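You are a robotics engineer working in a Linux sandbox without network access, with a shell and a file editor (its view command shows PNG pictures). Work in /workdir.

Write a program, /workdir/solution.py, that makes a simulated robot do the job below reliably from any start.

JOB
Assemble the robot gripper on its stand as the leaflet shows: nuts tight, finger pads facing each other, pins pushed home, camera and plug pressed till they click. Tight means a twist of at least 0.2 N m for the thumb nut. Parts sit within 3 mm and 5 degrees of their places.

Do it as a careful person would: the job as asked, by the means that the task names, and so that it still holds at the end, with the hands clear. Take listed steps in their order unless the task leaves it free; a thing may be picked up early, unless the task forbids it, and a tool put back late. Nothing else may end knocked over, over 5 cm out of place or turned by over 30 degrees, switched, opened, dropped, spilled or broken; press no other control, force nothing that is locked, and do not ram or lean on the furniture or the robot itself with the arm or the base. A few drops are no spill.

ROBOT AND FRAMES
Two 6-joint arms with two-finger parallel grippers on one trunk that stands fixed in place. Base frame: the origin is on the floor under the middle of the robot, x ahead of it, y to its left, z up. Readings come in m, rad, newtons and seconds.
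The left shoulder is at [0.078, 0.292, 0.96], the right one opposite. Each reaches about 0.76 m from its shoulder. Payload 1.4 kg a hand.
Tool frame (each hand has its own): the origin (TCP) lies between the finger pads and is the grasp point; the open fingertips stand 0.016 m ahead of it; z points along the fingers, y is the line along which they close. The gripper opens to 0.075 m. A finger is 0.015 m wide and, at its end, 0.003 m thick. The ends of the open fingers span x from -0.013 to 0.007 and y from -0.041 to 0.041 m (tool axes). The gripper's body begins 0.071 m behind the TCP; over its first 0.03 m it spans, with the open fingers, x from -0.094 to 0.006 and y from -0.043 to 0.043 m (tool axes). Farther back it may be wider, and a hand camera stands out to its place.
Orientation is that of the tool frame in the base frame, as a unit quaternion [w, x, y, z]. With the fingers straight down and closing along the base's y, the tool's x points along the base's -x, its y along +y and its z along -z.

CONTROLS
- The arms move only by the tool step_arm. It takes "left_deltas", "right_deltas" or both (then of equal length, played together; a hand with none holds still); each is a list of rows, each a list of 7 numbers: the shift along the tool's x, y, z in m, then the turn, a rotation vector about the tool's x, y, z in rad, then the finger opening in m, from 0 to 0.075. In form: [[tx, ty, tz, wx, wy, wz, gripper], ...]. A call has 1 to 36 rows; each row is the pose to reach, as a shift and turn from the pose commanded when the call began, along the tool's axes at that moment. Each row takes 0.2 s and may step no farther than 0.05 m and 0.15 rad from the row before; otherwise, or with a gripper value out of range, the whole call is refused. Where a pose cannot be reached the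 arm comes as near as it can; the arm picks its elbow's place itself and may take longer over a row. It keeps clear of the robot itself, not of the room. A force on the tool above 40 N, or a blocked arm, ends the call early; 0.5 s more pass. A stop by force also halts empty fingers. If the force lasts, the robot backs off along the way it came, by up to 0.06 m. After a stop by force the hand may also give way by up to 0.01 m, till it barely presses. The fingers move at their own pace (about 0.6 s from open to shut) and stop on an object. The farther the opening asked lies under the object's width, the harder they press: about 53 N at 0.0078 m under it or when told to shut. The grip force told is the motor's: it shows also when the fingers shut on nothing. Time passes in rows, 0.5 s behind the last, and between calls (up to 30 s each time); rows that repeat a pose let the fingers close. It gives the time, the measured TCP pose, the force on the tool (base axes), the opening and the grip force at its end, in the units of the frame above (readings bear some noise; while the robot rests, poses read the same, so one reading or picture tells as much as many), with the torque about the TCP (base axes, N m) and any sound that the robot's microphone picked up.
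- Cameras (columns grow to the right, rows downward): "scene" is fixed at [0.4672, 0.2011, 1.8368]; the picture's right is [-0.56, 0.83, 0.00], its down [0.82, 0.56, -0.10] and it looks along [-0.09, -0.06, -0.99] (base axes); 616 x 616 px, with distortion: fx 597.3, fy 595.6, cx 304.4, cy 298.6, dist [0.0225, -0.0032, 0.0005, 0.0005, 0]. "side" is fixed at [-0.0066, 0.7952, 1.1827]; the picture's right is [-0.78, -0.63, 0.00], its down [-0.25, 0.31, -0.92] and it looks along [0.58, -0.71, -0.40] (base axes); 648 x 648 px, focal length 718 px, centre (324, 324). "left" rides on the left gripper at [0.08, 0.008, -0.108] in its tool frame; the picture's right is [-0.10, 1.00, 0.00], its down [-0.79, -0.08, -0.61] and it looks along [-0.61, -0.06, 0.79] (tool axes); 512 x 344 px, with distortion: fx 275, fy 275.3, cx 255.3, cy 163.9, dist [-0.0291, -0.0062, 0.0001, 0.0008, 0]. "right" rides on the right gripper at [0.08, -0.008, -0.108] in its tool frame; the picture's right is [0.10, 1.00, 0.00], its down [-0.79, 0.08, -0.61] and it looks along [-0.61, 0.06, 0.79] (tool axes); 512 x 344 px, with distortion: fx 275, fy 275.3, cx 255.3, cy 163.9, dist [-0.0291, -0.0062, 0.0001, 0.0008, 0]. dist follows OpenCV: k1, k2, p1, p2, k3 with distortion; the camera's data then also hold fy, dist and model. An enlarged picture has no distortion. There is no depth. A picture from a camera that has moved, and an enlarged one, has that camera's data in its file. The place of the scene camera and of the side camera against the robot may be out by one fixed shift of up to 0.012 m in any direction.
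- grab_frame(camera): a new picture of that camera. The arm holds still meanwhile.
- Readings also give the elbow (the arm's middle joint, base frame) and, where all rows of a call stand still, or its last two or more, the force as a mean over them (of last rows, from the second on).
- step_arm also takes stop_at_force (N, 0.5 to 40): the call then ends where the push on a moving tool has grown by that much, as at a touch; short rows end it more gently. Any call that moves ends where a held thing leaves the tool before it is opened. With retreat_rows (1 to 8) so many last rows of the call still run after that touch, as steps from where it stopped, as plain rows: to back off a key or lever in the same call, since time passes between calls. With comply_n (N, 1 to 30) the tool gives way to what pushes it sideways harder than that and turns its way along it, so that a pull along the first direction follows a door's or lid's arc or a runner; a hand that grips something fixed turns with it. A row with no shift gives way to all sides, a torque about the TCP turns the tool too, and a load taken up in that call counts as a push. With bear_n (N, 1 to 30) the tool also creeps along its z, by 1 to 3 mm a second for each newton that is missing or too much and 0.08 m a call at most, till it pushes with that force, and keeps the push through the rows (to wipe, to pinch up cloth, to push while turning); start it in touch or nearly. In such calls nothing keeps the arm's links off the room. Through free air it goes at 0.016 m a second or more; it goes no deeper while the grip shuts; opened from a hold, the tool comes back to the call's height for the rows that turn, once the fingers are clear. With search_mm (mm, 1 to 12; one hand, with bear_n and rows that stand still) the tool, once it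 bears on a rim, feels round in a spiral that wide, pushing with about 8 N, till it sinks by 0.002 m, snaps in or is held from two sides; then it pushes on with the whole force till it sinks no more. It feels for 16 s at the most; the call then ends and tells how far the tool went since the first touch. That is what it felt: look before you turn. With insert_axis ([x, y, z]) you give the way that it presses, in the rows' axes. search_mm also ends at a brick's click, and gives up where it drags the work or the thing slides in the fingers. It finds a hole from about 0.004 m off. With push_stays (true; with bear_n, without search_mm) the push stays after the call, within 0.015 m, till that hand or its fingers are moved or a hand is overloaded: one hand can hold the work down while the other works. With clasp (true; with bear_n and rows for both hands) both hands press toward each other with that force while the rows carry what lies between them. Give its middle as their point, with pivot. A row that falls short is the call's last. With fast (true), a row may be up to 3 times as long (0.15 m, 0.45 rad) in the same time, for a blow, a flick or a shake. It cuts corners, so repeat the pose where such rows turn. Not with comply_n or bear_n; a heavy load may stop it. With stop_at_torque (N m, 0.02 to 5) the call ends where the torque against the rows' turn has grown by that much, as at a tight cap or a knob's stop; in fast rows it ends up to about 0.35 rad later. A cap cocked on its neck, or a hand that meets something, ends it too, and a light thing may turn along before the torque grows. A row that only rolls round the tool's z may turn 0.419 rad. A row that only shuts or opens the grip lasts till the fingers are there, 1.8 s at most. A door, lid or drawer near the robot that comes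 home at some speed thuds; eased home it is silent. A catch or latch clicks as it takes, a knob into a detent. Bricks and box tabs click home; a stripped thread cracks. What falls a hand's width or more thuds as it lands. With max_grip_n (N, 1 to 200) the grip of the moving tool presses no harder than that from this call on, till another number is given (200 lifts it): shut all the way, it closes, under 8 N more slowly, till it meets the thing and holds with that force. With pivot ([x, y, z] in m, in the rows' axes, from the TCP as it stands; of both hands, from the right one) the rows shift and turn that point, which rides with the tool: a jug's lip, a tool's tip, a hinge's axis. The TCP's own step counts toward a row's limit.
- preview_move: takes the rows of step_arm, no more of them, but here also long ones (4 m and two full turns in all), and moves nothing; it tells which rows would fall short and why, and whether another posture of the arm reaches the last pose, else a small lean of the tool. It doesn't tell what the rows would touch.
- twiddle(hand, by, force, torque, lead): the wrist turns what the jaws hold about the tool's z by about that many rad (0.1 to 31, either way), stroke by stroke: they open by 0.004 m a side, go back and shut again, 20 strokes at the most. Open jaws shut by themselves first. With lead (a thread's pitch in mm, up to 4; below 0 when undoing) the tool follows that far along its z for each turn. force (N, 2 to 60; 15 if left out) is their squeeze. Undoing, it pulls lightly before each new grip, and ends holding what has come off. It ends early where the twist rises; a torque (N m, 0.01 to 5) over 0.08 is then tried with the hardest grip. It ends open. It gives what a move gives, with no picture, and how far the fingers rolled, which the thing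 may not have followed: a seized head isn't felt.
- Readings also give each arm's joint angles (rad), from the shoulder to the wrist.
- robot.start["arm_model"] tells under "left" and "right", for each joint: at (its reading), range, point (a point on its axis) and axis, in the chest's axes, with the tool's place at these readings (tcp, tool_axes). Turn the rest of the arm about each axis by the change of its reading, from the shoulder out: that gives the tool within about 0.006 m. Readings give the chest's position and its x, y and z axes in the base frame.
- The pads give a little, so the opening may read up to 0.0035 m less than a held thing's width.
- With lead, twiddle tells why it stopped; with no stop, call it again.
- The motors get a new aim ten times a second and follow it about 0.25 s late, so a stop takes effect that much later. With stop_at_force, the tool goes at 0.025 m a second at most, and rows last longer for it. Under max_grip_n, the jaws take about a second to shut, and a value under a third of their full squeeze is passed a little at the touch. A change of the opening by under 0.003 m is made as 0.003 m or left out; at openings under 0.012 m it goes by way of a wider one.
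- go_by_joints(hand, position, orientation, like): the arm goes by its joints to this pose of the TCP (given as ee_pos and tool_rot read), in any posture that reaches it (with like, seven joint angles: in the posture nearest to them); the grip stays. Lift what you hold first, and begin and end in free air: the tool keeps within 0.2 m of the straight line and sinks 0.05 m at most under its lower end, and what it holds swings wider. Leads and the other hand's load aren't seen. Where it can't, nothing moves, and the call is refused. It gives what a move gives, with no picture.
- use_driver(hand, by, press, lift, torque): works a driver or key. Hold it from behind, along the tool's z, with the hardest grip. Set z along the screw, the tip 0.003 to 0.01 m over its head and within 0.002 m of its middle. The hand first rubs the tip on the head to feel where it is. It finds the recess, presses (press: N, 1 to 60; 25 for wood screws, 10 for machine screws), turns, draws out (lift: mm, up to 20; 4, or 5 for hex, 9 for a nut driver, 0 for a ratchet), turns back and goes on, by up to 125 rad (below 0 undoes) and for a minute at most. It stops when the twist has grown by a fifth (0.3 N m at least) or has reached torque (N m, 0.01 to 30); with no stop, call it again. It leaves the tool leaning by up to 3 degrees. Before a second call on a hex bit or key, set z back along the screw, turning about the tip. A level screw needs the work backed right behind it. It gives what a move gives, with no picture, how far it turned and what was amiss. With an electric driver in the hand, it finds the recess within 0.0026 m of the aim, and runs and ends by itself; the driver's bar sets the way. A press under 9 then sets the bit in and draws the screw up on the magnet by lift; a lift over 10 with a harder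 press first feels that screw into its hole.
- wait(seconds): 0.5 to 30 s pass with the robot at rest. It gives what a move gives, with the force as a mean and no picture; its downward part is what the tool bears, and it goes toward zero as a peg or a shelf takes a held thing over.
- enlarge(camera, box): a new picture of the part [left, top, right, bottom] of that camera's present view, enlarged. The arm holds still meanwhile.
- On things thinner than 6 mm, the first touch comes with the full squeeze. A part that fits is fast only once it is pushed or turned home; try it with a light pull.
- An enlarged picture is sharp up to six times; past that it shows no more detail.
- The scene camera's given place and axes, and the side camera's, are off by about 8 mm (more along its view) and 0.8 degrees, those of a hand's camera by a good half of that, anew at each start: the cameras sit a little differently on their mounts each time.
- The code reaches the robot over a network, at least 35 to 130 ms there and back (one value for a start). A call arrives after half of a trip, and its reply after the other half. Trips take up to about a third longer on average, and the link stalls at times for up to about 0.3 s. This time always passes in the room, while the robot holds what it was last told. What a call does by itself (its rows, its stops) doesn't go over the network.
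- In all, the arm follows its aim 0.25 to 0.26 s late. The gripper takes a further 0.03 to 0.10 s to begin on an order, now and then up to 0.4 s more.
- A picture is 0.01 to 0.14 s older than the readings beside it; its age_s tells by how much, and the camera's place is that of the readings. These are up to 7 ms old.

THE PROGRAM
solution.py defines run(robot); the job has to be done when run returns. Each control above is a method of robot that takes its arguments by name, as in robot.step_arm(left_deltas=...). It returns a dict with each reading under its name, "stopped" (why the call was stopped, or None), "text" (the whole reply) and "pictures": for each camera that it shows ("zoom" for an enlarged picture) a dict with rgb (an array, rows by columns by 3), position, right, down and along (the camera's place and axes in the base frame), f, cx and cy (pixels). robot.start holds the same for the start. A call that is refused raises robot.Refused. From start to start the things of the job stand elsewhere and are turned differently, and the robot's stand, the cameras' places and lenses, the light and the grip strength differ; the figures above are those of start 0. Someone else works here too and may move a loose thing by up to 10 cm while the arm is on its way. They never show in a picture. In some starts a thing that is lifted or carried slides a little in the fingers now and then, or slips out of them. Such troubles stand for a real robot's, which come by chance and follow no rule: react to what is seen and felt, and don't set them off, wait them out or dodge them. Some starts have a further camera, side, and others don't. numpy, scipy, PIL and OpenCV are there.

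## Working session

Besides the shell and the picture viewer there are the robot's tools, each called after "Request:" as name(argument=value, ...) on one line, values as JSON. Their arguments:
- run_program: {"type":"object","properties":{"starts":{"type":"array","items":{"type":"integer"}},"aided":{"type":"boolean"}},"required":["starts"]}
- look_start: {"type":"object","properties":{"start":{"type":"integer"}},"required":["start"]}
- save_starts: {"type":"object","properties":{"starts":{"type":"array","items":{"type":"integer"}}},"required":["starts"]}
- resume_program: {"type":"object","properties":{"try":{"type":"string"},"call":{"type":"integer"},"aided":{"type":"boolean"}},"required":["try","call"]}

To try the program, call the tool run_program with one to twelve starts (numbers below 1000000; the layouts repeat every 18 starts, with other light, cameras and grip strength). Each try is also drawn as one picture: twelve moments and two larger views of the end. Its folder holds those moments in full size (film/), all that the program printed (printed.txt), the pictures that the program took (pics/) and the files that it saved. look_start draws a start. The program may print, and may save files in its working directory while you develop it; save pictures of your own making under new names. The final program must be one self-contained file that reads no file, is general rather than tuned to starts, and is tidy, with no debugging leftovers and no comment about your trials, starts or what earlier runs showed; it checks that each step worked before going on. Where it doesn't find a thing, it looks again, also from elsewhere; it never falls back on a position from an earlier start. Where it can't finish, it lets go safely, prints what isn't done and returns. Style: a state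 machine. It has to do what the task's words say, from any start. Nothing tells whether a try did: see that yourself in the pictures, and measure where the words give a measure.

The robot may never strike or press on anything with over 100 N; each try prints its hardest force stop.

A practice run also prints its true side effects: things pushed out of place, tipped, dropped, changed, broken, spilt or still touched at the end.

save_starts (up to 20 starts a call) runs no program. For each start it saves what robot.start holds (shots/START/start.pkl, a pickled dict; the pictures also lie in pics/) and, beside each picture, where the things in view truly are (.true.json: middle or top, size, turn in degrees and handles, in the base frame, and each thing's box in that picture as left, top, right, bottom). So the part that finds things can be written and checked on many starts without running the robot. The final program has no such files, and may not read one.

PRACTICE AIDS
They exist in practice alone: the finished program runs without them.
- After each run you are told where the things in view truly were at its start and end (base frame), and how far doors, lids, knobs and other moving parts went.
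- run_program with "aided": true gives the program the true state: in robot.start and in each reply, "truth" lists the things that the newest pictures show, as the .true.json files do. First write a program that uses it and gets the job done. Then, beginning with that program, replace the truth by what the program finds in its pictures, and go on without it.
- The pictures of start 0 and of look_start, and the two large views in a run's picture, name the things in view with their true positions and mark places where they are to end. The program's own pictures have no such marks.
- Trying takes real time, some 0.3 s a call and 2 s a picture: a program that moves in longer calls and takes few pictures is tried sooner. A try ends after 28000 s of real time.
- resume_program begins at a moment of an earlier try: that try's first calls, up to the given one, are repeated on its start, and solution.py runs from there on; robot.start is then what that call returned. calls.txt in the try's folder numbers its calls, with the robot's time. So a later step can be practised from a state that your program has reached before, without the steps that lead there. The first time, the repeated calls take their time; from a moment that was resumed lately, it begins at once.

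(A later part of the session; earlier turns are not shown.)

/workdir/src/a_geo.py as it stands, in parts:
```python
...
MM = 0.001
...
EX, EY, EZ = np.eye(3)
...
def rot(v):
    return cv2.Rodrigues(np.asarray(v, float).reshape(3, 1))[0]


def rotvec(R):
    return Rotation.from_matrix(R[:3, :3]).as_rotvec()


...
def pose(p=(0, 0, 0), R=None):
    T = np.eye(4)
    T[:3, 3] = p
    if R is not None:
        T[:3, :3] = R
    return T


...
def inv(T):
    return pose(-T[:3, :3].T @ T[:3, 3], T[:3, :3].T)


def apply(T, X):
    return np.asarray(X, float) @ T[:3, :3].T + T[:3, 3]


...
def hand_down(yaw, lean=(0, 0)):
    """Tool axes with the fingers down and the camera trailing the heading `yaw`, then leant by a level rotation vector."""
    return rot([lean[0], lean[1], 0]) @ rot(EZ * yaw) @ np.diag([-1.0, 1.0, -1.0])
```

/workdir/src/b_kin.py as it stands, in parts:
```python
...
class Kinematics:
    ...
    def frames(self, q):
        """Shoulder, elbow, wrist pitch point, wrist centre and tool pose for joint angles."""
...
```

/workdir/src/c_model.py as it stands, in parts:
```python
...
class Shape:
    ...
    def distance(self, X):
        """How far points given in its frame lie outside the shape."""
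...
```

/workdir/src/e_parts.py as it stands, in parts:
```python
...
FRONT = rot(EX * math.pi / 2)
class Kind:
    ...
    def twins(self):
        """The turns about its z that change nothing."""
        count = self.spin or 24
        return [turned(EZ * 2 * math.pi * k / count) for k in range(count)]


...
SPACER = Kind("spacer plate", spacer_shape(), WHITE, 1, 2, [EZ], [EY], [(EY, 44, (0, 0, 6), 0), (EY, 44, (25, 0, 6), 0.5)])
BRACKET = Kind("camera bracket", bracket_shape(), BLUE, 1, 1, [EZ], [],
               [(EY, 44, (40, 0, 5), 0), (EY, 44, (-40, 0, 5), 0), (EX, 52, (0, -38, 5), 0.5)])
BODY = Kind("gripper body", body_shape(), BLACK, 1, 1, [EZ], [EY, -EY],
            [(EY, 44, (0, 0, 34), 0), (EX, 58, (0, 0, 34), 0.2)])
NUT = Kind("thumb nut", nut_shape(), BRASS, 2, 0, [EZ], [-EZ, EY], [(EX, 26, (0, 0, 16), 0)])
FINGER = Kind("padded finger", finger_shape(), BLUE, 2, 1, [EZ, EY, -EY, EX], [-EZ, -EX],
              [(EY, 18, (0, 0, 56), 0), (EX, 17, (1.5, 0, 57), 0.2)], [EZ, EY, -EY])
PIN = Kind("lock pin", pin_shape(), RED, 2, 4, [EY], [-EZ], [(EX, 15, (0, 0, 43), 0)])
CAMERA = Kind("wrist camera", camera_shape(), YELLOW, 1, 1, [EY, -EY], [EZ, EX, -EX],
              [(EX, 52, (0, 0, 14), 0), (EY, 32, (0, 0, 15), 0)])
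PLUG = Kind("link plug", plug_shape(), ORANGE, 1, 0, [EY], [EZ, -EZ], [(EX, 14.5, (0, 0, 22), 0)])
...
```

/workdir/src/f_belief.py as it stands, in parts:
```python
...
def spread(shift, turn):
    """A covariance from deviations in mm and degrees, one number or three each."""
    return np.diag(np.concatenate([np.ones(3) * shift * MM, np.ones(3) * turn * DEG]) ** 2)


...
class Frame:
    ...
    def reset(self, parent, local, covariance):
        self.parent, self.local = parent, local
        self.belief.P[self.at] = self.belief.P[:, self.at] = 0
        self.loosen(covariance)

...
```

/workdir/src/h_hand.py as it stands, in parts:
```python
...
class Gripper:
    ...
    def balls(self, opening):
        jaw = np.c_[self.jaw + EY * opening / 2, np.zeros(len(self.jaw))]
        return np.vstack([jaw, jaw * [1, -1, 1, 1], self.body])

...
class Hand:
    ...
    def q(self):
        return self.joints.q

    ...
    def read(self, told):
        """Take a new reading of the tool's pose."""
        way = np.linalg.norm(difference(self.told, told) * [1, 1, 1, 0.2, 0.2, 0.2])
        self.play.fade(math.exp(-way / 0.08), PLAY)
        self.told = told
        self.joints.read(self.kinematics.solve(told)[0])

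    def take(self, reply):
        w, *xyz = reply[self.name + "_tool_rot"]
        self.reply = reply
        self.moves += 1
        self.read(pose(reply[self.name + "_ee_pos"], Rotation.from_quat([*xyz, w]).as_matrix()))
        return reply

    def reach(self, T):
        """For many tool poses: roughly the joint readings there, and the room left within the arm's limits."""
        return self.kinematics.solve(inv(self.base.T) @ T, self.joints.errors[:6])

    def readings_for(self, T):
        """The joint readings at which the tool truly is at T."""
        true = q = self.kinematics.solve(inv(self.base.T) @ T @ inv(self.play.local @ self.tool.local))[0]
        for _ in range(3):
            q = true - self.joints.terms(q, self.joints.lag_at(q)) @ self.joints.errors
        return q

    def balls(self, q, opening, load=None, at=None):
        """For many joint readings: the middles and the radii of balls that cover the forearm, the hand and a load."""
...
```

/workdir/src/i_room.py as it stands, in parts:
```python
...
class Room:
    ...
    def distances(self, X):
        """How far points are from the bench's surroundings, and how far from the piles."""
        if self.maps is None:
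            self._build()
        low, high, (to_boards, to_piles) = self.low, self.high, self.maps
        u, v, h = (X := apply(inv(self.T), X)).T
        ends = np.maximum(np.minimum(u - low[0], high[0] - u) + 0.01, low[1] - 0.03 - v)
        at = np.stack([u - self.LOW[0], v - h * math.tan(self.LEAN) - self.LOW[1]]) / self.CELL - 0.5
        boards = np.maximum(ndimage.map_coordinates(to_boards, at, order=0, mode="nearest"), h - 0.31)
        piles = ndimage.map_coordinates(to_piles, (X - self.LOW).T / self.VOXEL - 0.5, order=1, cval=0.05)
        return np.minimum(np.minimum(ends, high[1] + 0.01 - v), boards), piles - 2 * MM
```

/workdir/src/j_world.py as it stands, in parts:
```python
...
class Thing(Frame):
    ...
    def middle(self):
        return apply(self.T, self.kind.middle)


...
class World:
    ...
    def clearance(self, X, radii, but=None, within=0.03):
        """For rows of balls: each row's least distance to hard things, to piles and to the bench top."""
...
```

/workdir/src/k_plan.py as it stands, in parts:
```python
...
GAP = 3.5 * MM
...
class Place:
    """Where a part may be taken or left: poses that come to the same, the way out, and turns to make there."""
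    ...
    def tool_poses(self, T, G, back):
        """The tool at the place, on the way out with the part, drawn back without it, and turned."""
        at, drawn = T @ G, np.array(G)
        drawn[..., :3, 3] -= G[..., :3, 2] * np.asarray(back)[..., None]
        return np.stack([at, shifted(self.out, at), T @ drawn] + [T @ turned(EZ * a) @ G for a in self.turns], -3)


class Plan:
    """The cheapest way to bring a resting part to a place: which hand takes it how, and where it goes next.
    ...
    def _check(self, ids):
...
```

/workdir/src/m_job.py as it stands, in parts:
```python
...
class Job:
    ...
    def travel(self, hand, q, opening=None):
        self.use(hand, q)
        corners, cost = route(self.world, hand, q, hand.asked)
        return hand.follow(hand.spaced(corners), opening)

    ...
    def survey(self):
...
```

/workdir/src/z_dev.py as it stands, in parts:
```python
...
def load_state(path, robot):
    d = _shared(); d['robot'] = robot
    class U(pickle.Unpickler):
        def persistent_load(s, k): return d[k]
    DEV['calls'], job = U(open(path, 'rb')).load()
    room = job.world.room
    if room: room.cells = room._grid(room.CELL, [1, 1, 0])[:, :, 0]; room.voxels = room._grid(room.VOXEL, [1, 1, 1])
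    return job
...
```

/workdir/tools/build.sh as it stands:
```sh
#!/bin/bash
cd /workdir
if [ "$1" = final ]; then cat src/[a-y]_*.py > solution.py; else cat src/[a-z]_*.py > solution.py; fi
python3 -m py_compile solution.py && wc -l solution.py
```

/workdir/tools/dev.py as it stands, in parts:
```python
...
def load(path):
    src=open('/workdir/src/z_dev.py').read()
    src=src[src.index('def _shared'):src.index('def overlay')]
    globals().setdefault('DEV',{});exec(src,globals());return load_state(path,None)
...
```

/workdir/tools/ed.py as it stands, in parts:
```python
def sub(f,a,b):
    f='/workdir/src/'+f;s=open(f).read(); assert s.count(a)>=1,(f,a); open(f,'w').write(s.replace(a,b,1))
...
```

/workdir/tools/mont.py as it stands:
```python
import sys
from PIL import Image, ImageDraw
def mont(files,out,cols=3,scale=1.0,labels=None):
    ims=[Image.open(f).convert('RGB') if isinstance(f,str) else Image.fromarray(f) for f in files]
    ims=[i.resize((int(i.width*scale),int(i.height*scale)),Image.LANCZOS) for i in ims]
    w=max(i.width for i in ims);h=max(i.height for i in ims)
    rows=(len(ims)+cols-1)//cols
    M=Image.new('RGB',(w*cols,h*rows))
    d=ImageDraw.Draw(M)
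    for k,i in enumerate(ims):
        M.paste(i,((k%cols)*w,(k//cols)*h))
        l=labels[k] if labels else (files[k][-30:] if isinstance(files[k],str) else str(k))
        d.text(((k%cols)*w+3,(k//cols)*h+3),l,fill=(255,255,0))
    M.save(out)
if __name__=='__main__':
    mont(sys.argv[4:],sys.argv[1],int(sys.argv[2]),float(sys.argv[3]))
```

```bash
cd /workdir && cat src/m_job.py src/z_dev.py tools/dev.py tools/ed.py tools/lg.sh tools/ov.py tools/t_find.py
```

```text
# ---------------------------------------------------------------- the job

class Job:
    def __init__(self, robot):
        self.robot, self.world = robot, World(robot)
        self.hand = None

    def park(self, hand):
        folded = hand.folded(hand.q[0])
        corners = route(self.world, hand, folded, hand.asked)[0] if self.world.room else [hand.q, folded]
        hand.follow(hand.spaced(corners + [hand.parking]))

    def use(self, hand, toward):
        """Only one hand is over the bench at a time."""
        if self.hand is not hand:
            if self.hand:
                self.park(self.hand)
            self.hand = hand
            hand.follow(hand.spaced([hand.q, hand.folded(toward[0])]))

    def travel(self, hand, q, opening=None):
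        self.use(hand, q)
        corners, cost = route(self.world, hand, q, hand.asked)
        return hand.follow(hand.spaced(corners), opening)

    def search(self, eye):
        """Look for the things that are still missing, and keep a spare guess of each kind."""
        world = self.world
        for kinds in LOOKALIKES:
            missing = {kind: kind.count - sum(thing.kind is kind for thing in world.things) for kind in kinds}
            if max(missing.values()) > 0:
                for merit, kind, T in world.candidates(eye, kinds, 4 + 3 * sum(missing.values())):
                    if missing[kind] > 0 or missing[kind] == 0 and kind.count > 1 and merit > 0.38:
                        missing[kind] -= 1
                        world.add(eye, kind, T)

    def look_round(self, hand):
        """Learn all that a hand's camera shows from where it is."""
        world, eye = self.world, self.world.eyes[hand]
        world.take_bearings(eye)
        for thing in world.things:
            world.watch(eye, thing)
        world.room.see(world.picture(eye), eye.frame.T)
        world.things = [thing for thing in world.things if thing.trust > -0.25 or thing.fitted]

    def survey(self):
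        world = self.world
        for hand in world.hands:
            self.park(hand)
        _, _, T = world.candidates(world.scene, [STAND], 9)[0]
        T = STAND.resting(EZ, heading(T[:3, 0]) + math.pi * (T[0, 1] < 0), apply(T, STAND.middle))
        world.stand = Thing(world.belief, STAND, T, spread(0.05, 0.05))
        world.stand.fitted = True
        world.things.append(world.stand)
        world.watch(world.scene, world.stand)
        world.room = Room(T, world.picture(world.scene), world.scene.frame.T)
        self.search(world.scene)
        for hand in world.hands:
            ahead = heading(T[:3, 1])
            for along, back, turn in ((0.05, -0.06, -5), (-0.05, -0.04, -65), (0.22, -0.06, 45)):
                target = apply(T, [-hand.side * along, back, 0.02])
                self.travel(hand, view_posture(world, hand, target, 0.38, ahead + hand.side * turn * DEG))
                world.watch_jaws(hand)
                self.look_round(hand)
                self.search(world.eyes[hand])
        for thing in world.things:
            if thing.trust > 0.1 or thing.fitted:
                world.room.explain(thing.shape, thing.T)


# ================================================================ DEV
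import os, pickle, time, sys, traceback
np.set_printoptions(precision=3, suppress=True, linewidth=200)
LOG = open("log.txt", "w", buffering=1)
def log(*a): print(f"[{DEV['calls']}|{time.time()-DEV['t0']:.0f}]", *a, file=LOG)
DEV = {'calls': 0, 't0': time.time(), 'n': 0}
class Counting:
    def __init__(s, robot): s._r = robot
    def __getattr__(s, k):
        v = getattr(s._r, k)
        if k in ('start', 'Refused'): return v
        def call(**kw):
            r = v(**kw); DEV['calls'] += 1
            if k not in ('enlarge', 'grab_frame'):
                h = 'left' if 'left_deltas' in kw or kw.get('hand') == 'left' else 'right'
                rows = kw.get(h + '_deltas')
                o = {a: b for a, b in kw.items() if not a.endswith('_deltas')}
                extra = [l for l in r['text'].split('\n') if not l.startswith(('left_', 'right_', 'time', 'chest'))]
                log('  ', k, h, len(rows or ()), np.array(rows[-1]) * [1e3, 1e3, 1e3, 57.3, 57.3, 57.3, 1e3] if rows else '', o or '', 'F', r.get(h + '_mean force', r[h + '_wrist_force']), 'M', r[h + '_wrist_torque'], 'o', r[h + '_opening'], r[h + '_grasp_force'], 'STOP ' + str(r['stopped']) if r['stopped'] else '', ' '.join(extra)[:300])
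            return r
        return call
def _shared():
    d = {}
    for k, v in globals().items():
        if isinstance(v, Kind): d[k] = v; d[k + '.shape'] = v.shape
        elif isinstance(v, type) and v.__module__ == Kind.__module__: d[k] = v
    return d
def save_state(job, name):
    ids = {id(v): k for k, v in _shared().items()}; ids[id(job.robot)] = 'robot'
    class P(pickle.Pickler):
        def persistent_id(s, o): return ids.get(id(o))
    w = job.world; room = w.room
    for e in [w.scene, *w.eyes.values()]: e.kept = []
    keep = room and (room.cells, room.voxels, room.maps)
    if room: room.cells = room.voxels = room.maps = None
    with open(f"ck_{DEV['calls']}_{name}.pkl", 'wb') as f: P(f).dump((DEV['calls'], job))
    if room: room.cells, room.voxels, room.maps = keep
def load_state(path, robot):
    d = _shared(); d['robot'] = robot
    class U(pickle.Unpickler):
        def persistent_load(s, k): return d[k]
    DEV['calls'], job = U(open(path, 'rb')).load()
    room = job.world.room
    if room: room.cells = room._grid(room.CELL, [1, 1, 0])[:, :, 0]; room.voxels = room._grid(room.VOXEL, [1, 1, 1])
    return job
def overlay(fit, name):
    pic, s = fit.picture, fit.sight
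    im = (255 * (pic.raw / 255.) ** 0.8).astype(np.uint8)
    if len(s.X) and s.found is not None:
        for p, w, k in zip(s.project(fit.M)[0], s.misses(fit.M, 1.5)[1], s.kind):
            x, y = np.round(p).astype(int)
            if 0 <= x < im.shape[1] and 0 <= y < im.shape[0]: im[y:y + 2, x:x + 2] = ((0, 255, 0) if k != CREASE else (0, 255, 255)) if w > 0.3 else (255, 0, 255)
    os.makedirs('ov', exist_ok=True); DEV['n'] += 1
    cv2.imwrite(f"ov/{DEV['n']:04d}_{DEV['calls']}_{name}.jpg", im[..., ::-1], [cv2.IMWRITE_JPEG_QUALITY, 92])
_fit = World.fit
def fit_logged(s, eye, frame, shape, blockers):
    M0 = frame.seen_from(eye.frame)[0]; sd = np.sqrt(np.diag(frame.doubt(eye.frame)))
    f = _fit(s, eye, frame, shape, blockers)
    name = frame.kind.name.split()[-1] + str(s.things.index(frame) if frame in s.things else '') if hasattr(frame, 'kind') else 'jaws'
    if f is not None:
        if DEV.get('rec') and name != 'jaws' and f.support > 0.25: pickle.dump((frame.kind.name, f.picture.raw, f.picture.f, f.picture.centre, f.picture.table, f.M, frame.doubt(eye.frame), blockers, eye.name, frame.parent is not None), open('fits.pkl', 'ab'))
        overlay(f, eye.name + '_' + name); d = difference(M0, f.M)
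        log(f"  fit#{DEV['n']} {eye.name} {name} sup {f.support:.2f} like {f.likeness:.2f} shown {f.shown*1e3:.0f} sur {f.surprise:.0f} z{f.picture.f/eye.lens.f:.1f} d", (d * [1e3, 1e3, 1e3, 57.3, 57.3, 57.3]).round(1), f"sd {np.linalg.norm(sd[:3])*1e3:.1f} {np.linalg.norm(sd[3:])*57.3:.1f}")
    return f
World.fit = fit_logged
_cand = World.candidates
def cand_logged(s, eye, kinds, *a, **k):
    out = _cand(s, eye, kinds, *a, **k)
    log('cand', eye.name, ' | '.join(f"{kd.name.split()[-1]} {m:.2f} {apply(T, kd.middle)[:2]}" for m, kd, T in out[:6]))
    return out
World.candidates = cand_logged
def report(job):
    for t in job.world.things: log(t.kind.name, t.middle, f"yaw {heading(t.T[:3,0])/DEG:.1f} up", t.T[2, :3].round(2), f"trust {t.trust:.2f} label {t.label:.2f}")
    for h in job.world.hands: log(h.name, 'off', h.joints.errors[:6] / DEG, 'tool', difference(pose(), h.tool.local)[:3] / MM, 'cam', difference(h.mount, h.camera.local)[:3] / MM)
def run(robot):
    robot = Counting(robot)
    try:
        exec(open('/workdir/exp.py').read(), {**globals(), 'robot': robot})
    except Exception:
        traceback.print_exc(file=LOG); print(traceback.format_exc()[-600:])
import pickle,sys,time,json,glob
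sys.path.insert(0,'/workdir/tools')
from mont import mont
for _f in sorted(glob.glob('/workdir/src/[a-y]_*.py')): exec(compile(open(_f).read(),_f,'exec'))
np.set_printoptions(precision=3,suppress=True,linewidth=200)
def draw(pic,fits,scale=1,gamma=0.7):
    im=cv2.resize((255*(pic.raw/255.)**gamma).astype(np.uint8),None,fx=scale,fy=scale,interpolation=cv2.INTER_CUBIC)
    for f in fits:
        s,M=f.sight,f.M
        if not len(s.X): continue
        uv,n=s.project(M)
        w=s.misses(M,1.5)[1] if s.found is not None else np.ones(len(uv))
        for p,ww,k in zip(uv,w,s.kind):
            q=np.round((p+0.5)*scale-0.5).astype(int)
            if 0<=q[0]<im.shape[1]-1 and 0<=q[1]<im.shape[0]-1:
                im[q[1]:q[1]+2,q[0]:q[0]+2]=((0,255,0) if k!=CREASE else (0,255,255)) if ww>0.3 else (255,0,255)
    return im
class Fake:
    """scene camera from stored tiles"""
    def __init__(s,n):
        s.start,s.z=pickle.load(open(f'/workdir/data/s{n}.pkl','rb'));s.full=s.z[0][3];s.count=0
        s.f=s.full['f']*4;s.c=np.array([s.full['cx'],s.full['cy']])*4+100;s.m=np.zeros((2664,2664,3),np.uint8)
        for e in s.z:
            if e[1]=='tile':
                p=e[3];k=s.f/p['f'];A=np.array([[k,0,s.c[0]-.5-k*(p['cx']-.5)],[0,k,s.c[1]-.5-k*(p['cy']-.5)]])
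                cv2.warpAffine(cv2.copyMakeBorder(p['rgb'],6,6,6,6,cv2.BORDER_REPLICATE),A-np.array([[0,0,6*k],[0,0,6*k]]),(2664,2664),s.t(),cv2.INTER_CUBIC)
                w=cv2.warpAffine(np.full((628,628),255,np.uint8),A-np.array([[0,0,6*k],[0,0,6*k]]),(2664,2664))
                w2=cv2.warpAffine(np.full((616,616),255,np.uint8),A,(2664,2664))
                mk=((w==255)&(s.m.max(2)==0))|(w2==255);s.m[mk]=s._t[mk]
    def t(s):
        s._t=np.zeros_like(s.m);return s._t
    def grab_frame(s,camera): return {'pictures':{camera:s.full}}
    def enlarge(s,camera,box):
        s.count+=1
        k=616/(box[2]-box[0])/4;c=(np.array([s.full['cx'],s.full['cy']])-box[:2])*k*4
        A=np.array([[k,0,c[0]-.5-k*(s.c[0]-.5)],[0,k,c[1]-.5-k*(s.c[1]-.5)]])
        p={kk:s.full[kk] for kk in('position','right','down','along')};p.update(f=s.f*k,cx=c[0],cy=c[1],rgb=cv2.warpAffine(s.m,A,(616,616),flags=cv2.INTER_CUBIC))
        return {'pictures':{'zoom':p}}
def truth(n):
    T=[]
    for f in glob.glob(f'/workdir/shots/{n%18}/pics/*.true.json'):
        j=json.load(open(f));j=j if isinstance(j,list) else j.get('things',j)
        for t in j:
            if not any(t['name']==u['name'] and np.allclose(t['centre'],u['centre'],atol=.003) for u in T): T.append(t)
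    return T
import io
def load(path):
    src=open('/workdir/src/z_dev.py').read()
    src=src[src.index('def _shared'):src.index('def overlay')]
    globals().setdefault('DEV',{});exec(src,globals());return load_state(path,None)
def room_pic(w):
    r=w.room;r._build();tb,tp=r.maps;low,high=r.low,r.high
    h=((tp[:,:,:r.air.shape[2]]==0)*np.arange(1,r.air.shape[2]+1)).max(2)
    h=cv2.resize(h.astype(np.uint8),r.floor.shape[::-1],interpolation=cv2.INTER_NEAREST)
    im=np.zeros(r.floor.shape+(3,),np.uint8);im[r.floor]=(60,110,70);im[tb<=0]=(200,200,200)
    im[h>0]=cv2.applyColorMap((h*9).astype(np.uint8),cv2.COLORMAP_JET)[...,::-1][h>0]
    f=lambda X:((X[...,:2]-r.LOW[:2])/r.CELL).astype(int)
    for t in w.things:
        a=f(apply(inv(r.T)@t.T,t.shape.cloud)).clip(0,np.array(im.shape[:2])-1);im[a[:,0],a[:,1]]=(255,255,0) if t.trust>0.1 else (255,0,255)
    a,b=f(low),f(high);cv2.rectangle(im,(int(a[1]),int(a[0])),(int(b[1]),int(b[0])),(255,255,255))
    return np.ascontiguousarray(im.transpose(1,0,2)[::-1])
def sub(f,a,b):
    f='/workdir/src/'+f;s=open(f).read(); assert s.count(a)>=1,(f,a); open(f,'w').write(s.replace(a,b,1))
def between(f,a,b,new):
    f='/workdir/src/'+f;s=open(f).read(); i=s.index(a); j=s.index(b,i) if b else len(s); open(f,'w').write(s[:i]+new+s[j:])
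#!/bin/bash
# compact fit log: one line per view
awk '/step_arm/{if(l)print l;l="";next} / fit#/{split($2,a,"#");l=l sprintf(" %s:%s %s/%s/%s",a[2],$4,substr($6,2),substr($8,2),$12);next} {if(l)print l;l="";print substr($0,1,170)} END{if(l)print l}' "$1"
import sys,glob
sys.path.insert(0,'/workdir/tools')
from mont import mont
d=sorted(glob.glob(f'/workdir/runs/{int(sys.argv[1]):03d}_*'))[0] if sys.argv[1].isdigit() else sys.argv[1]
fs=[glob.glob(f'{d}/ov/{int(n):04d}_*')[0] for n in sys.argv[4:]]
mont(fs,'/workdir/v/a.png',int(sys.argv[2]),float(sys.argv[3]),[f.split('/')[-1][:-4] for f in fs])
exec(open('tools/dev.py').read())
import cProfile,pstats
ims=[]
def one(n):
    R=Fake(n);t0=time.time();job=Job(R);w=job.world;tr=truth(n)
    for h in w.hands: h.read(h.kinematics.frames(h.parking)[-1])
    c=w.candidates(w.scene,[STAND],9);T=c[0][2]
    T = STAND.resting(EZ, heading(T[:3, 0]) + math.pi * (T[0, 1] < 0), apply(T, STAND.middle))
    w.stand=Thing(w.belief,STAND,T,spread(.05,.05));w.stand.fitted=True;w.things.append(w.stand);w.watch(w.scene,w.stand)
    w.room=Room(T,w.picture(w.scene),w.scene.frame.T);job.search(w.scene)
    out=[]
    for t in w.things[1:]:
        ok=any(u['name']==t.kind.name and np.linalg.norm((t.middle-u['centre'])[:2])<0.035 for u in tr) or t.kind in(TRAY,HOLDER)
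        out.append(f"{'' if ok else '!'}{t.kind.name.split()[-1]} {t.trust/.3+.42:.2f}");w.room.explain(t.shape,t.T)
    print(n,f'{time.time()-t0:.0f}s {R.count} stand {c[0][0]:.2f}',len(w.things)-1,*out);ims.append(room_pic(w))
if sys.argv[1]=='p':
    cProfile.run('one(int(sys.argv[2]))','/tmp/prof');pstats.Stats('/tmp/prof').sort_stats('cumtime').print_stats(32)
else:
    for n in map(int,sys.argv[1:]): one(n)
    mont(ims,'v/a.png',2,0.8)
```

Request:
run_program(starts=[0])

```text
start 0: the program ran to its end; ended at 51 s after 127 calls; force stops 0; side effects: none; picture: runs/012_start0/film.png
truly, at the start (base frame, m): spacer plate middle [0.4, 0.417, 0.726], turned -7.0 degrees; camera bracket middle [0.389, -0.04, 0.725], turned 3.0 degrees; gripper body middle [0.431, 0.262, 0.753], turned -99.0 degrees; padded finger middle [0.411, 0.126, 0.754], turned 141.0 degrees; lock pin middle [0.564, -0.01, 0.727], turned -71.0 degrees; padded finger middle [0.692, 0.403, 0.754], turned 162.0 degrees; lock pin middle [0.562, -0.069, 0.727], turned -103.0 degrees; thumb nut middle [0.362, 0.255, 0.733], turned -11.0 degrees; thumb nut middle [0.557, -0.13, 0.733], turned 170.0 degrees; wrist camera middle [0.551, 0.172, 0.736], turned -168.0 degrees; link plug middle [0.507, -0.204, 0.727], turned 125.0 degrees; stem middle [0.38, -0.335, 0.744], turned -90.0 degrees; pop shield middle [0.5, -0.309, 0.812], turned -90.0 degrees; cast foot middle [0.459, -0.44, 0.735], turned -90.0 degrees; shock cradle middle [0.39, -0.255, 0.74], turned -90.0 degrees; microphone body middle [0.385, -0.645, 0.755], turned -90.0 degrees
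truly, at the end (base frame, m): spacer plate middle [0.4, 0.417, 0.726], turned -7.0 degrees; camera bracket middle [0.389, -0.04, 0.725], turned 3.0 degrees; gripper body middle [0.431, 0.262, 0.753], turned -99.0 degrees; padded finger middle [0.411, 0.126, 0.754], turned 141.0 degrees; lock pin middle [0.564, -0.01, 0.727], turned -71.0 degrees; padded finger middle [0.692, 0.403, 0.754], turned 162.0 degrees; lock pin middle [0.562, -0.069, 0.727], turned -103.0 degrees; thumb nut middle [0.362, 0.255, 0.733], turned -11.0 degrees; thumb nut middle [0.557, -0.13, 0.733], turned 170.0 degrees; wrist camera middle [0.551, 0.172, 0.736], turned -168.0 degrees; link plug middle [0.507, -0.204, 0.727], turned 125.0 degrees; shock cradle middle [0.39, -0.255, 0.74], turned -90.0 degrees; battery middle [0.5, -0.243, 0.749], turned -90.0 degrees; pop shield middle [0.5, -0.309, 0.812], turned -90.0 degrees; stem middle [0.38, -0.335, 0.744], turned -90.0 degrees; leaflet middle [0.669, 0.11, 0.867], turned -90.0 degrees
```

View /workdir/start0/pics/000_scene.png

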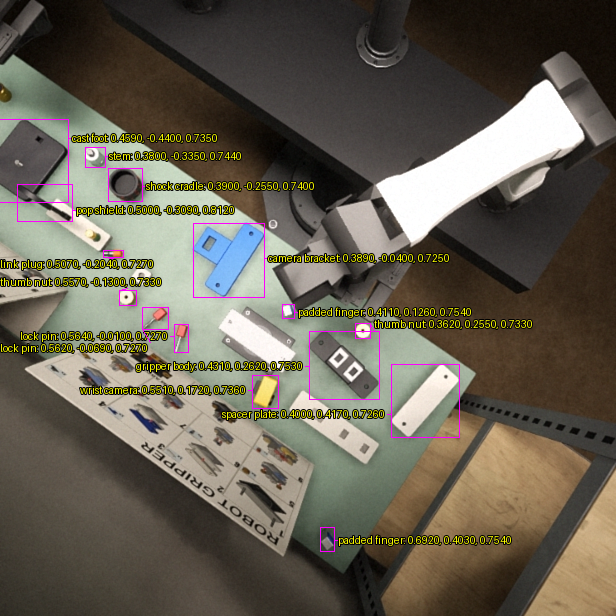

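```bash
cd /workdir && export OMP_NUM_THREADS=1 OPENBLAS_NUM_THREADS=1 && ls runs/012_start0 | head -20 && tail -19 runs/012_start0/log.txt | cut -c1-170 && tail -3 runs/012_start0/calls.txt | cut -c1-200
cat > tools/t_plan.py <<'EOF'
exec(open('tools/dev.py').read())
job=load(glob.glob(sys.argv[1])[0]);w=job.world
S=w.stand.T
def at(x,y,z,R=None): return S@pose(np.array([x,y,z])*MM,R)
goals={SPACER:[(at(0,0,41.8),EZ*.05,())],BRACKET:[(at(0,0,53.8),EZ*.04,())],BODY:[(at(0,0,63.8),EZ*.03,())],
 NUT:[(at(57,0,71.5),EZ*.02,(-.5,.5)),(at(-57,0,71.5),EZ*.02,(-.5,.5))],FINGER:[(at(-17,0,110),EZ*.03,()),(at(17,0,110,rot(EZ*math.pi)),EZ*.03,())],
 PIN:[(at(-17,15,121,FRONT),-S[:3,1]*.04,()),(at(17,15,121,FRONT),-S[:3,1]*.04,())],CAMERA:[(at(0,-56,63.8),EZ*.02,())],PLUG:[(at(14,-56,83),EZ*.02,())]}
for kind,gs in goals.items():
    ts=sorted([t for t in w.things if t.kind is kind and t.trust>0.1],key=lambda t:-t.trust)
    for t,(T,out,turns) in zip(ts,gs):
        t0=time.time();p=Plan(w,t,Place([T@x for x in kind.twins()],out,turns))
        s=f'{kind.name} {t.middle[:2]} {time.time()-t0:.1f}s total {p.total:.1f}'
        if p.total<1e3:
            A=p.start@p.grasp;B=p.end@p.grasp
            s+=f' {p.hand.name} final {p.final} w {p.width*1e3:.0f} take z {A[:3,2].round(2)} y {A[:3,1].round(2)} leave z {B[:3,2].round(2)} y {B[:3,1].round(2)} G {p.grasp[:3,3]*1e3}'
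        print(s);t.reset(None,T,spread(.1,.1));t.fitted=True
EOF
python3 tools/t_plan.py 'runs/012*/ck*survey.pkl'
```

```text
calls.txt
ck_127_survey.pkl
film
film.png
fits.pkl
log.txt
ov
pics
printed.txt
solution.py
[126|103]   fit#82 right plug12 sup 0.65 like 0.76 shown 99 sur 0 z5.9 d [0.1 0.1 0.  0.1 0.1 0. ] sd 0.5 0.7
[127|104]   fit#83 right finger13 sup 0.57 like 0.83 shown 188 sur 1 z5.3 d [ 0.1  0.1  0.3  0.1 -0.1  0.3] sd 0.4 0.4
[127|104] stand [0.483 0.11  0.762] yaw -90.8 up [0. 0. 1.] trust 1.26 label 0.00
[127|104] camera bracket [ 0.384 -0.04   0.725] yaw 2.2 up [0. 0. 1.] trust 1.46 label 0.00
[127|104] gripper body [0.431 0.263 0.753] yaw -99.9 up [-0. -0.  1.] trust 0.53 label 1.42
[127|104] tray [0.535 0.31  0.725] yaw -90.9 up [0.   0.02 1.  ] trust 1.07 label 0.00
[127|104] spacer plate [0.402 0.42  0.726] yaw -8.3 up [0.   0.02 1.  ] trust 0.59 label 0.00
[127|104] wrist camera [0.551 0.171 0.736] yaw -168.5 up [ 0.    1.   -0.01] trust 0.36 label 0.00
[127|104] lock pin [ 0.559 -0.072  0.727] yaw -104.2 up [-0.  1.  0.] trust 1.30 label 0.00
[127|104] lock pin [ 0.561 -0.012  0.727] yaw -71.3 up [-0.  1.  0.] trust 1.52 label 0.00
[127|104] holder [ 0.505 -0.137  0.726] yaw -0.4 up [ 0.01 -0.    1.  ] trust -0.06 label 0.00
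[127|104] thumb nut [ 0.37  -0.552  0.733] yaw 0.7 up [ 0. -0.  1.] trust -0.06 label 0.00
[127|104] thumb nut [0.362 0.256 0.733] yaw 2.5 up [-0. -0.  1.] trust 0.82 label 0.00
[127|104] thumb nut [ 0.552 -0.132  0.732] yaw 6.5 up [-0.  0.  1.] trust 1.27 label 0.00
[127|104] link plug [ 0.501 -0.206  0.727] yaw -145.8 up [ 0.  1. -0.] trust 0.50 label 0.00
[127|104] padded finger [0.409 0.127 0.754] yaw 140.1 up [-0. -0.  1.] trust 0.58 label 0.00
[127|104] padded finger [0.695 0.402 0.754] yaw 161.8 up [-0.01 -0.01  1.  ] trust 0.03 label 0.00
[127|104] left off [0.149 0.39  0.567 1.07  1.405 2.024] tool [-0.262  0.033  1.046] cam [1.222 0.384 1.981]
[127|104] right off [-0.027  0.172  0.287 -0.22   2.25   1.439] tool [-0.097  0.188  0.058] cam [-3.46   1.92   0.797]
125 51.1 s enlarge
126 51.2 s enlarge
127 51.3 s enlarge
spacer plate [0.402 0.42 ] 0.2s total 11.3 left final True w 44 take z [ 0.01  0.01 -1.  ] y [0.14 0.99 0.02] leave z [ 0. -0. -1.] y [ 1.   -0.01  0.  ] G [26.   0.  16.1]
camera bracket [ 0.384 -0.04 ] 0.2s total 10.7 left final True w 44 take z [ 0.  0. -1.] y [-0.04  1.    0.  ] leave z [ 0. -0. -1.] y [ 1.   -0.01  0.  ] G [-39.    0.   15.1]
gripper body [0.431 0.263] 0.6s total 8.8 left final True w 44 take z [-0.  0. -1.] y [ 0.99 -0.17 -0.  ] leave z [ 0. -0. -1.] y [ 1.   -0.01  0.  ] G [ 1.   0.  34.6]
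thumb nut [ 0.552 -0.132] 5.1s total 19.3 right final True w 26 take z [ 0.6  -0.47 -0.65] y [0.62 0.78 0.  ] leave z [ 0.39  0.66 -0.64] y [-0.86  0.51 -0.  ] G [ 0.    -2.115 19.08 ]
thumb nut [0.362 0.256] 4.3s total 9.4 left final True w 26 take z [ 0.16  0.3  -0.94] y [ 0.89 -0.46 -0.  ] leave z [-0.09 -0.33 -0.94] y [-0.96  0.27 -0.  ] G [ 0.     3.197 21.86 ]
padded finger [0.409 0.127] 0.8s total inf
lock pin [ 0.561 -0.012] 0.2s total 10.7 right final True w 15 take z [ 0.61  0.21 -0.77] y [-0.32  0.95  0.  ] leave z [ 0.64 -0.01 -0.77] y [ 0.01  1.   -0.  ] G [ 0.     8.38  48.726]
lock pin [ 0.559 -0.072] 0.2s total 20.2 right final True w 15 take z [ 0.62 -0.15 -0.77] y [0.25 0.97 0.  ] leave z [ 0.64 -0.01 -0.77] y [ 0.01  1.   -0.  ] G [ 0.     8.38  48.726]
wrist camera [0.551 0.171] 0.2s total inf
link plug [ 0.501 -0.206] 0.8s total 20.3 right final True w 14 take z [ 0.1  -0.14 -0.98] y [-0.83 -0.56  0.  ] leave z [ 0.71  0.69 -0.17] y [-0.7   0.72 -0.  ] G [ 0.     9.773 24.739]
```

```bash
cd /workdir && export OMP_NUM_THREADS=1 OPENBLAS_NUM_THREADS=1 && cat >> tools/dev.py <<'EOF'
def why(p,k):
    place,hand,grasp,T=p.entries[k];w=p.world;h=w.hands[hand];g=p.grasps
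    poses=p.places[place].tool_poses(T,g.pose[grasp],g.back[grasp]);q,room=h.reach(poses)
    X,r=h.balls(q,g.width[grasp]+2*GAP,at=poses);c=w.clearance(X,r,p.thing)
    flat=X.reshape(-1,3);R=np.tile(r,len(X));who=[((t.shape.distance(apply(inv(t.T),flat))-R).min(),t.kind.name) for t in w.things if t is not p.thing]+[((w.room.distances(flat)[0]-R).min(),'room')]
    return f'   pl{place} {h.name} cost {p.cost[k]:.1f} g {g.cost[grasp]:.1f} z {poses[0,:3,2].round(2)} room {room.min():.2f} hard {c[0].min()*1e3:.1f} {min(who)[1]} pile {c[1].min()*1e3:.1f} top {c[2].min()*1e3:.1f}'
def why_all(p):
    for pl in (0,1):
        ids=np.array([k for k,e in enumerate(p.entries) if e[0]==pl],int)
        if len(ids):
            un=ids[~p.checked[ids]]
            for k in range(0,len(un),50): p._check(un[k:k+50])
            print('  n',len(ids),'ok',(p.cost[ids]<20).sum(),why(p,ids[p.cost[ids].argmin()]))
        else: print('  none',pl)
EOF
sed -i 's/^        print(s);t.reset/        print(s);len(sys.argv)>2 and why_all(p);t.reset/' tools/t_plan.py && python3 tools/t_plan.py 'runs/012*/ck*survey.pkl' 1 | cut -c1-150
```

```text
spacer plate [0.402 0.42 ] 0.2s total 11.3 left final True w 44 take z [ 0.01  0.01 -1.  ] y [0.14 0.99 0.02] leave z [ 0. -0. -1.] y [ 1.   -0.01  0.
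  n 14 ok 12    pl0 left cost 5.5 g 1.6 z [-0.17  0.04 -0.99] room 0.56 hard 7.3 room pile -2.0 top 1.2
  n 372 ok 329    pl1 left cost 5.1 g 0.0 z [ 0. -0. -1.] room 0.46 hard 3.6 stand pile -2.0 top 34.8
camera bracket [ 0.384 -0.04 ] 0.2s total 10.7 left final True w 44 take z [ 0.  0. -1.] y [-0.04  1.    0.  ] leave z [ 0. -0. -1.] y [ 1.   -0.01  0
  n 8 ok 8    pl0 left cost 5.1 g 1.1 z [ 0.  0. -1.] room 0.70 hard 30.3 spacer plate pile -2.0 top 1.2
  n 184 ok 166    pl1 left cost 4.8 g 0.8 z [ 0.17 -0.   -0.98] room 0.76 hard 7.9 spacer plate pile -2.0 top 51.0
gripper body [0.431 0.263] 0.5s total 8.8 left final True w 44 take z [-0.  0. -1.] y [ 0.99 -0.17 -0.  ] leave z [ 0. -0. -1.] y [ 1.   -0.01  0.  ] 
  n 126 ok 100    pl0 left cost 4.4 g 0.0 z [-0.  0. -1.] room 0.52 hard 15.3 camera bracket pile -2.0 top 21.2
  n 190 ok 185    pl1 left cost 4.4 g 0.0 z [ 0. -0. -1.] room 0.26 hard 21.0 camera bracket pile -2.0 top 84.8
thumb nut [ 0.552 -0.132] 4.9s total 19.3 right final True w 26 take z [ 0.6  -0.47 -0.65] y [0.62 0.78 0.  ] leave z [ 0.39  0.66 -0.64] y [-0.86  0.
  n 828 ok 818    pl0 right cost 11.2 g 0.7 z [ 0.3  -0.4  -0.87] room 0.37 hard 5.4 holder pile -7.0 top 8.5
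  n 1006 ok 260    pl1 left cost 4.7 g 0.0 z [ 0. -0. -1.] room 0.20 hard 5.9 gripper body pile -2.0 top 77.5
thumb nut [0.362 0.256] 4.3s total 9.4 left final True w 26 take z [ 0.16  0.3  -0.94] y [ 0.89 -0.46 -0.  ] leave z [-0.09 -0.33 -0.94] y [-0.96  0.2
  n 1470 ok 1400    pl0 left cost 4.4 g 0.0 z [-0. -0. -1.] room 0.99 hard 70.0 padded finger pile -2.0 top 2.8
  n 1006 ok 242    pl1 left cost 4.8 g 0.3 z [-0.09 -0.33 -0.94] room 0.18 hard 7.6 gripper body pile -2.0 top 79.2
padded finger [0.409 0.127] 0.8s total inf
  n 165 ok 0    pl0 left cost 1036.4 g 0.0 z [ 0.  0. -1.] room 0.63 hard -14.8 gripper body pile -2.0 top 43.2
  n 185 ok 185    pl1 left cost 4.4 g 0.0 z [ 0. -0. -1.] room 0.23 hard 23.2 gripper body pile -2.0 top 153.0
lock pin [ 0.561 -0.012] 0.2s total 10.7 right final True w 15 take z [ 0.61  0.21 -0.77] y [-0.32  0.95  0.  ] leave z [ 0.64 -0.01 -0.77] y [ 0.01  
  n 10 ok 10    pl0 right cost 5.4 g 1.1 z [ 0.47  0.16 -0.87] room 0.72 hard 6.6 thumb nut pile -2.0 top 1.2
  n 140 ok 140    pl1 left cost 5.2 g 0.7 z [ 0.64 -0.01 -0.77] room 0.82 hard 5.9 gripper body pile -2.0 top 113.6
lock pin [ 0.559 -0.072] 0.2s total 20.2 right final True w 15 take z [ 0.62 -0.15 -0.77] y [0.25 0.97 0.  ] leave z [ 0.64 -0.01 -0.77] y [ 0.01  1. 
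  n 12 ok 12    pl0 right cost 14.6 g 1.1 z [ 0.33 -0.08 -0.94] room 0.45 hard 39.4 room pile -22.3 top 1.9
  n 160 ok 130    pl1 left cost 5.2 g 0.7 z [ 0.64 -0.01 -0.77] room 0.92 hard 5.9 gripper body pile -2.0 top 113.6
wrist camera [0.551 0.171] 0.2s total inf
  n 54 ok 4    pl0 left cost 6.3 g 1.1 z [ 0.1  -0.5  -0.86] room 0.28 hard 2.0 spacer plate pile -2.0 top 9.7
  n 195 ok 52    pl1 left cost 4.9 g 0.3 z [ 0.64 -0.01 -0.77] room 0.80 hard 6.3 camera bracket pile -2.0 top 68.9
link plug [ 0.501 -0.206] 0.8s total 20.3 right final True w 14 take z [ 0.1  -0.14 -0.98] y [-0.83 -0.56  0.  ] leave z [ 0.71  0.69 -0.17] y [-0.7  
  n 40 ok 40    pl0 right cost 14.4 g 0.7 z [ 0. -0. -1.] room 0.59 hard 45.0 holder pile -23.3 top 1.9
  n 2470 ok 1394    pl1 left cost 5.2 g 0.7 z [ 0.12  0.12 -0.98] room 0.36 hard 4.9 lock pin pile -2.0 top 99.2
```

```bash
cd /workdir && export OMP_NUM_THREADS=1 OPENBLAS_NUM_THREADS=1 && python3 - <<'EOF'
import sys;sys.path.insert(0,'tools')
from ed import *
sub('i_room.py','cval=0.05','cval=0.2')
sub('e_parts.py',"(EY, 32, (0, 0, 15), 0)])","(EY, 32, (0, 0, 15), 0)], [EY, -EY, EZ])")
EOF
cat > exp.py <<'EOF'
job=load_state(glob.glob('/workdir/runs/012*/ck*survey.pkl')[0],robot);w=job.world
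h=w.hands[1]
T=pose([0.42,-0.12,0.86],hand_down(0.3))
job.travel(h,h.readings_for(T))
q0=h.q.copy();C=h.told.copy();rec=[]
def cmd(q,n=1):
    global C
    N=h.kinematics.frames(q)[-1];D=inv(C)@N;C=N
    r=h.take(robot.step_arm(right_deltas=[[*map(float,D[:3,3]),*map(float,rotvec(D)),0.075]]*n))
    rec.append((q-q0,h.q-q0,h.force,np.array(r['right_wrist_torque']),np.array(r['right_joint angles'])))
seq=list(np.arange(1,7)*5)+list(30-np.arange(1,19)*2.5)+list(-15+np.arange(1,13)*2.5)+[15,15,-15,15,0]
for s in seq: cmd(q0+s*1e-3*np.array([1,1,-1,2,2,2]))
pickle.dump(rec,open('rec.pkl','wb'))
EOF
sed -i 's/^import os, pickle, time, sys, traceback/import os, pickle, time, sys, traceback, glob/' src/z_dev.py; tools/build.sh
```

```text
1896 solution.py
```

Request:
resume_program(try="012_start0", call=127)

```text
start 0: the program ran to its end; ended at 86 s after 42 calls; force stops 0; side effects: none; picture: runs/013_start0/film.png
truly, at the start (base frame, m): spacer plate middle [0.4, 0.417, 0.726], turned -7.0 degrees; camera bracket middle [0.389, -0.04, 0.725], turned 3.0 degrees; gripper body middle [0.431, 0.262, 0.753], turned -99.0 degrees; padded finger middle [0.411, 0.126, 0.754], turned 141.0 degrees; lock pin middle [0.564, -0.01, 0.727], turned -71.0 degrees; padded finger middle [0.692, 0.403, 0.754], turned 162.0 degrees; lock pin middle [0.562, -0.069, 0.727], turned -103.0 degrees; thumb nut middle [0.362, 0.255, 0.733], turned -11.0 degrees; thumb nut middle [0.557, -0.13, 0.733], turned 170.0 degrees; wrist camera middle [0.551, 0.172, 0.736], turned -168.0 degrees; link plug middle [0.507, -0.204, 0.727], turned 125.0 degrees; stem middle [0.38, -0.335, 0.744], turned -90.0 degrees; pop shield middle [0.5, -0.309, 0.812], turned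 -90.0 degrees; cast foot middle [0.459, -0.44, 0.735], turned -90.0 degrees; shock cradle middle [0.39, -0.255, 0.74], turned -90.0 degrees; microphone body middle [0.385, -0.645, 0.755], turned -90.0 degrees
truly, at the end (base frame, m): spacer plate middle [0.4, 0.417, 0.726], turned -7.0 degrees; camera bracket middle [0.389, -0.04, 0.725], turned 3.0 degrees; gripper body middle [0.431, 0.262, 0.753], turned -99.0 degrees; padded finger middle [0.411, 0.126, 0.754], turned 141.0 degrees; lock pin middle [0.564, -0.01, 0.727], turned -71.0 degrees; padded finger middle [0.692, 0.403, 0.754], turned 162.0 degrees; lock pin middle [0.562, -0.069, 0.727], turned -103.0 degrees; thumb nut middle [0.362, 0.255, 0.733], turned -11.0 degrees; thumb nut middle [0.557, -0.13, 0.733], turned 170.0 degrees; wrist camera middle [0.551, 0.172, 0.736], turned -168.0 degrees; link plug middle [0.507, -0.204, 0.727], turned 125.0 degrees; shock cradle middle [0.39, -0.255, 0.74], turned -90.0 degrees; battery middle [0.5, -0.243, 0.749], turned -90.0 degrees; pop shield middle [0.5, -0.309, 0.812], turned -90.0 degrees; stem middle [0.38, -0.335, 0.744], turned -90.0 degrees; leaflet middle [0.669, 0.11, 0.867], turned -90.0 degrees
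```

```bash
cd /workdir && python3 - <<'EOF'
import pickle,numpy as np
np.set_printoptions(precision=1,suppress=True,linewidth=200)
rec=pickle.load(open('runs/013_start0/rec.pkl','rb'))
for c,q,F,M,j in rec[:12]+rec[12:24:2]+rec[24:30]+rec[30:36:3]+rec[36:]: print(f'{c[0]*1e3:5.1f}',q*1e3,(c-q)*1e3,F,(M*100).round())
EOF
```

```text
  5.0 [ 1.3  7.  -7.8  6.9  0.3  7.4] [ 3.7 -2.   2.8  3.1  9.7  2.6] [-6.1 -2.8 -0.2] [ 6. -5.  2.]
 10.0 [ 5.8 10.9 -9.8 12.8  6.3  7.6] [ 4.2 -0.9 -0.2  7.2 13.7 12.4] [-1.5 -0.9 -0.2] [ 4. -2. -2.]
 15.0 [  8.9  13.3 -13.7  20.9  14.8  16.9] [ 6.1  1.7 -1.3  9.1 15.2 13.1] [ 3.1  0.7 -0.3] [1. 3. 5.]
 20.0 [ 12.9  20.8 -21.1  32.9  27.6  28.9] [ 7.1 -0.8  1.1  7.1 12.4 11.1] [-0.5 -0.7  0.4] [6. 3. 1.]
 25.0 [ 16.7  27.8 -31.5  49.9  37.8  41.1] [ 8.3 -2.8  6.5  0.1 12.2  8.9] [1.8 0.2 0.9] [8. 3. 4.]
 30.0 [ 21.7  28.7 -28.7  57.4  46.7  44.4] [ 8.3  1.3 -1.3  2.6 13.3 15.6] [-2.8 -2.4 -1. ] [5. 1. 4.]
 27.5 [ 21.   28.9 -28.8  54.7  45.4  43.7] [ 6.5 -1.4  1.3  0.3  9.6 11.3] [-1.6 -0.8 -0.4] [ 0.  3. -1.]
 25.0 [ 19.5  27.1 -20.6  41.5  43.4  44. ] [ 5.5 -2.1 -4.4  8.5  6.6  6. ] [1.7 0.8 0.1] [-6.  1. -3.]
 22.5 [ 17.9  28.5 -23.7  45.8  38.7  36.1] [ 4.6 -6.   1.2 -0.8  6.3  8.9] [-1.1 -0.1 -1. ] [-5. -2. -5.]
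 20.0 [ 14.7  26.2 -22.8  39.7  34.8  35.1] [ 5.3 -6.2  2.8  0.3  5.2  4.9] [ 6.2  3.7 -0.6] [-8.  5. -9.]
 17.5 [ 16.9  27.1 -23.9  38.   35.4  29. ] [ 0.6 -9.6  6.4 -3.  -0.4  6. ] [ 7.2  3.7 -0.3] [1. 7. 5.]
 15.0 [ 12.   26.8 -21.   33.1  27.9  26. ] [  3.  -11.8   6.   -3.1   2.1   4. ] [ 1.8  1.7 -0.4] [ 0. -2.  1.]
 12.5 [ 10.2  20.4 -10.4  23.4  23.3  26.1] [ 2.3 -7.9 -2.1  1.6  1.7 -1.1] [1.1 1.1 0.3] [-2. -1. -3.]
  7.5 [ 4.  17.2 -8.  15.2 13.7 14. ] [ 3.5 -9.7  0.5 -0.2  1.3  1. ] [-3.1 -1.4 -0.3] [ 0. -3.  2.]
  2.5 [ 2.3 14.  -7.3 10.5  9.7  4.1] [  0.2 -11.5   4.8  -5.5  -4.7   0.9] [ 0.8  0.6 -0.4] [-3.  0. -1.]
 -2.5 [-7.2  4.8  3.7 -6.4 -8.7 -9.3] [ 4.7 -7.3 -1.2  1.4  3.7  4.3] [1.9 0.8 0.6] [-5. -1. -3.]
 -7.5 [ -9.2   3.2   7.  -13.3 -13.5 -17.4] [  1.7 -10.7   0.5  -1.7  -1.5   2.4] [-0.8 -0.7  1.1] [-3.  1.  1.]
-12.5 [-14.6  -3.   12.9 -28.1 -26.1 -28.2] [ 2.1 -9.5 -0.4  3.1  1.1  3.2] [1.8 0.7 0.5] [-5.  1. -1.]
-12.5 [-18.   -6.6  17.1 -28.1 -32.5 -29.6] [ 5.5 -5.9 -4.6  3.1  7.5  4.6] [-1.  -0.2  0.5] [ 0. -2. -2.]
-10.0 [-17.3  -8.3  19.5 -26.4 -31.  -28.9] [ 7.3 -1.7 -9.5  6.4 11.   8.9] [-3.  -1.3 -0.4] [ 4. -2.  2.]
 -7.5 [-15.2  -8.2  18.9 -27.  -26.6 -28.9] [  7.7   0.7 -11.4  12.   11.6  13.9] [0.1 0.1 1. ] [-3. -1.  4.]
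 -5.0 [-12.1  -7.7  10.8 -18.3 -20.7 -17.9] [ 7.1  2.7 -5.8  8.3 10.7  7.9] [3.6 1.4 0.5] [0. 2. 2.]
 -2.5 [-10.3  -5.8  10.2 -14.3 -15.9 -16.3] [ 7.8  3.3 -7.7  9.3 10.9 11.3] [ 0.3 -0.3  0.5] [4. 0. 3.]
  0.0 [-12.3  -2.2   3.8  -5.3 -15.5 -10.2] [12.3  2.2 -3.8  5.3 15.5 10.2] [-7.7 -2.3 -0.9] [ 2. -8. -6.]
  2.5 [-6.1 -3.1  4.2 -5.3 -9.1 -7.9] [ 8.6  5.6 -6.7 10.3 14.1 12.9] [ 0.1 -0.8 -0.5] [ 3. -2.  4.]
 10.0 [ 2.3  7.7 -6.1 10.6  6.9  6.1] [ 7.7  2.3 -3.9  9.4 13.1 13.9] [-1.3 -0.4  0.3] [ 2.  0. -2.]
 15.0 [  6.8  17.  -16.4  21.9  14.2  16.7] [ 8.2 -2.   1.4  8.1 15.8 13.3] [ 0.  -0.2 -0.1] [ 6. -2.  0.]
 15.0 [  7.1  16.6 -15.8  21.7  14.3  15.1] [ 7.9 -1.6  0.8  8.3 15.7 14.9] [ 0.6 -0.2  0. ] [ 4. -1. -1.]
-15.0 [-16.2  -5.5  16.6 -32.5 -31.5 -33.9] [ 1.2 -9.5 -1.6  2.5  1.5  3.9] [3.5 1.2 0.5] [-9.  4. -2.]
 15.0 [  4.8  15.9 -23.1  26.3  17.2  20.7] [10.2 -0.9  8.1  3.7 12.8  9.3] [ 5.   2.  -0.3] [-2.  6.  6.]
  0.0 [-1.4 10.2 -1.3  0.9 -2.6 -7.5] [  1.4 -10.2   1.3  -0.9   2.6   7.5] [-2.2 -0.4 -0.6] [-3. -1. -2.]
```

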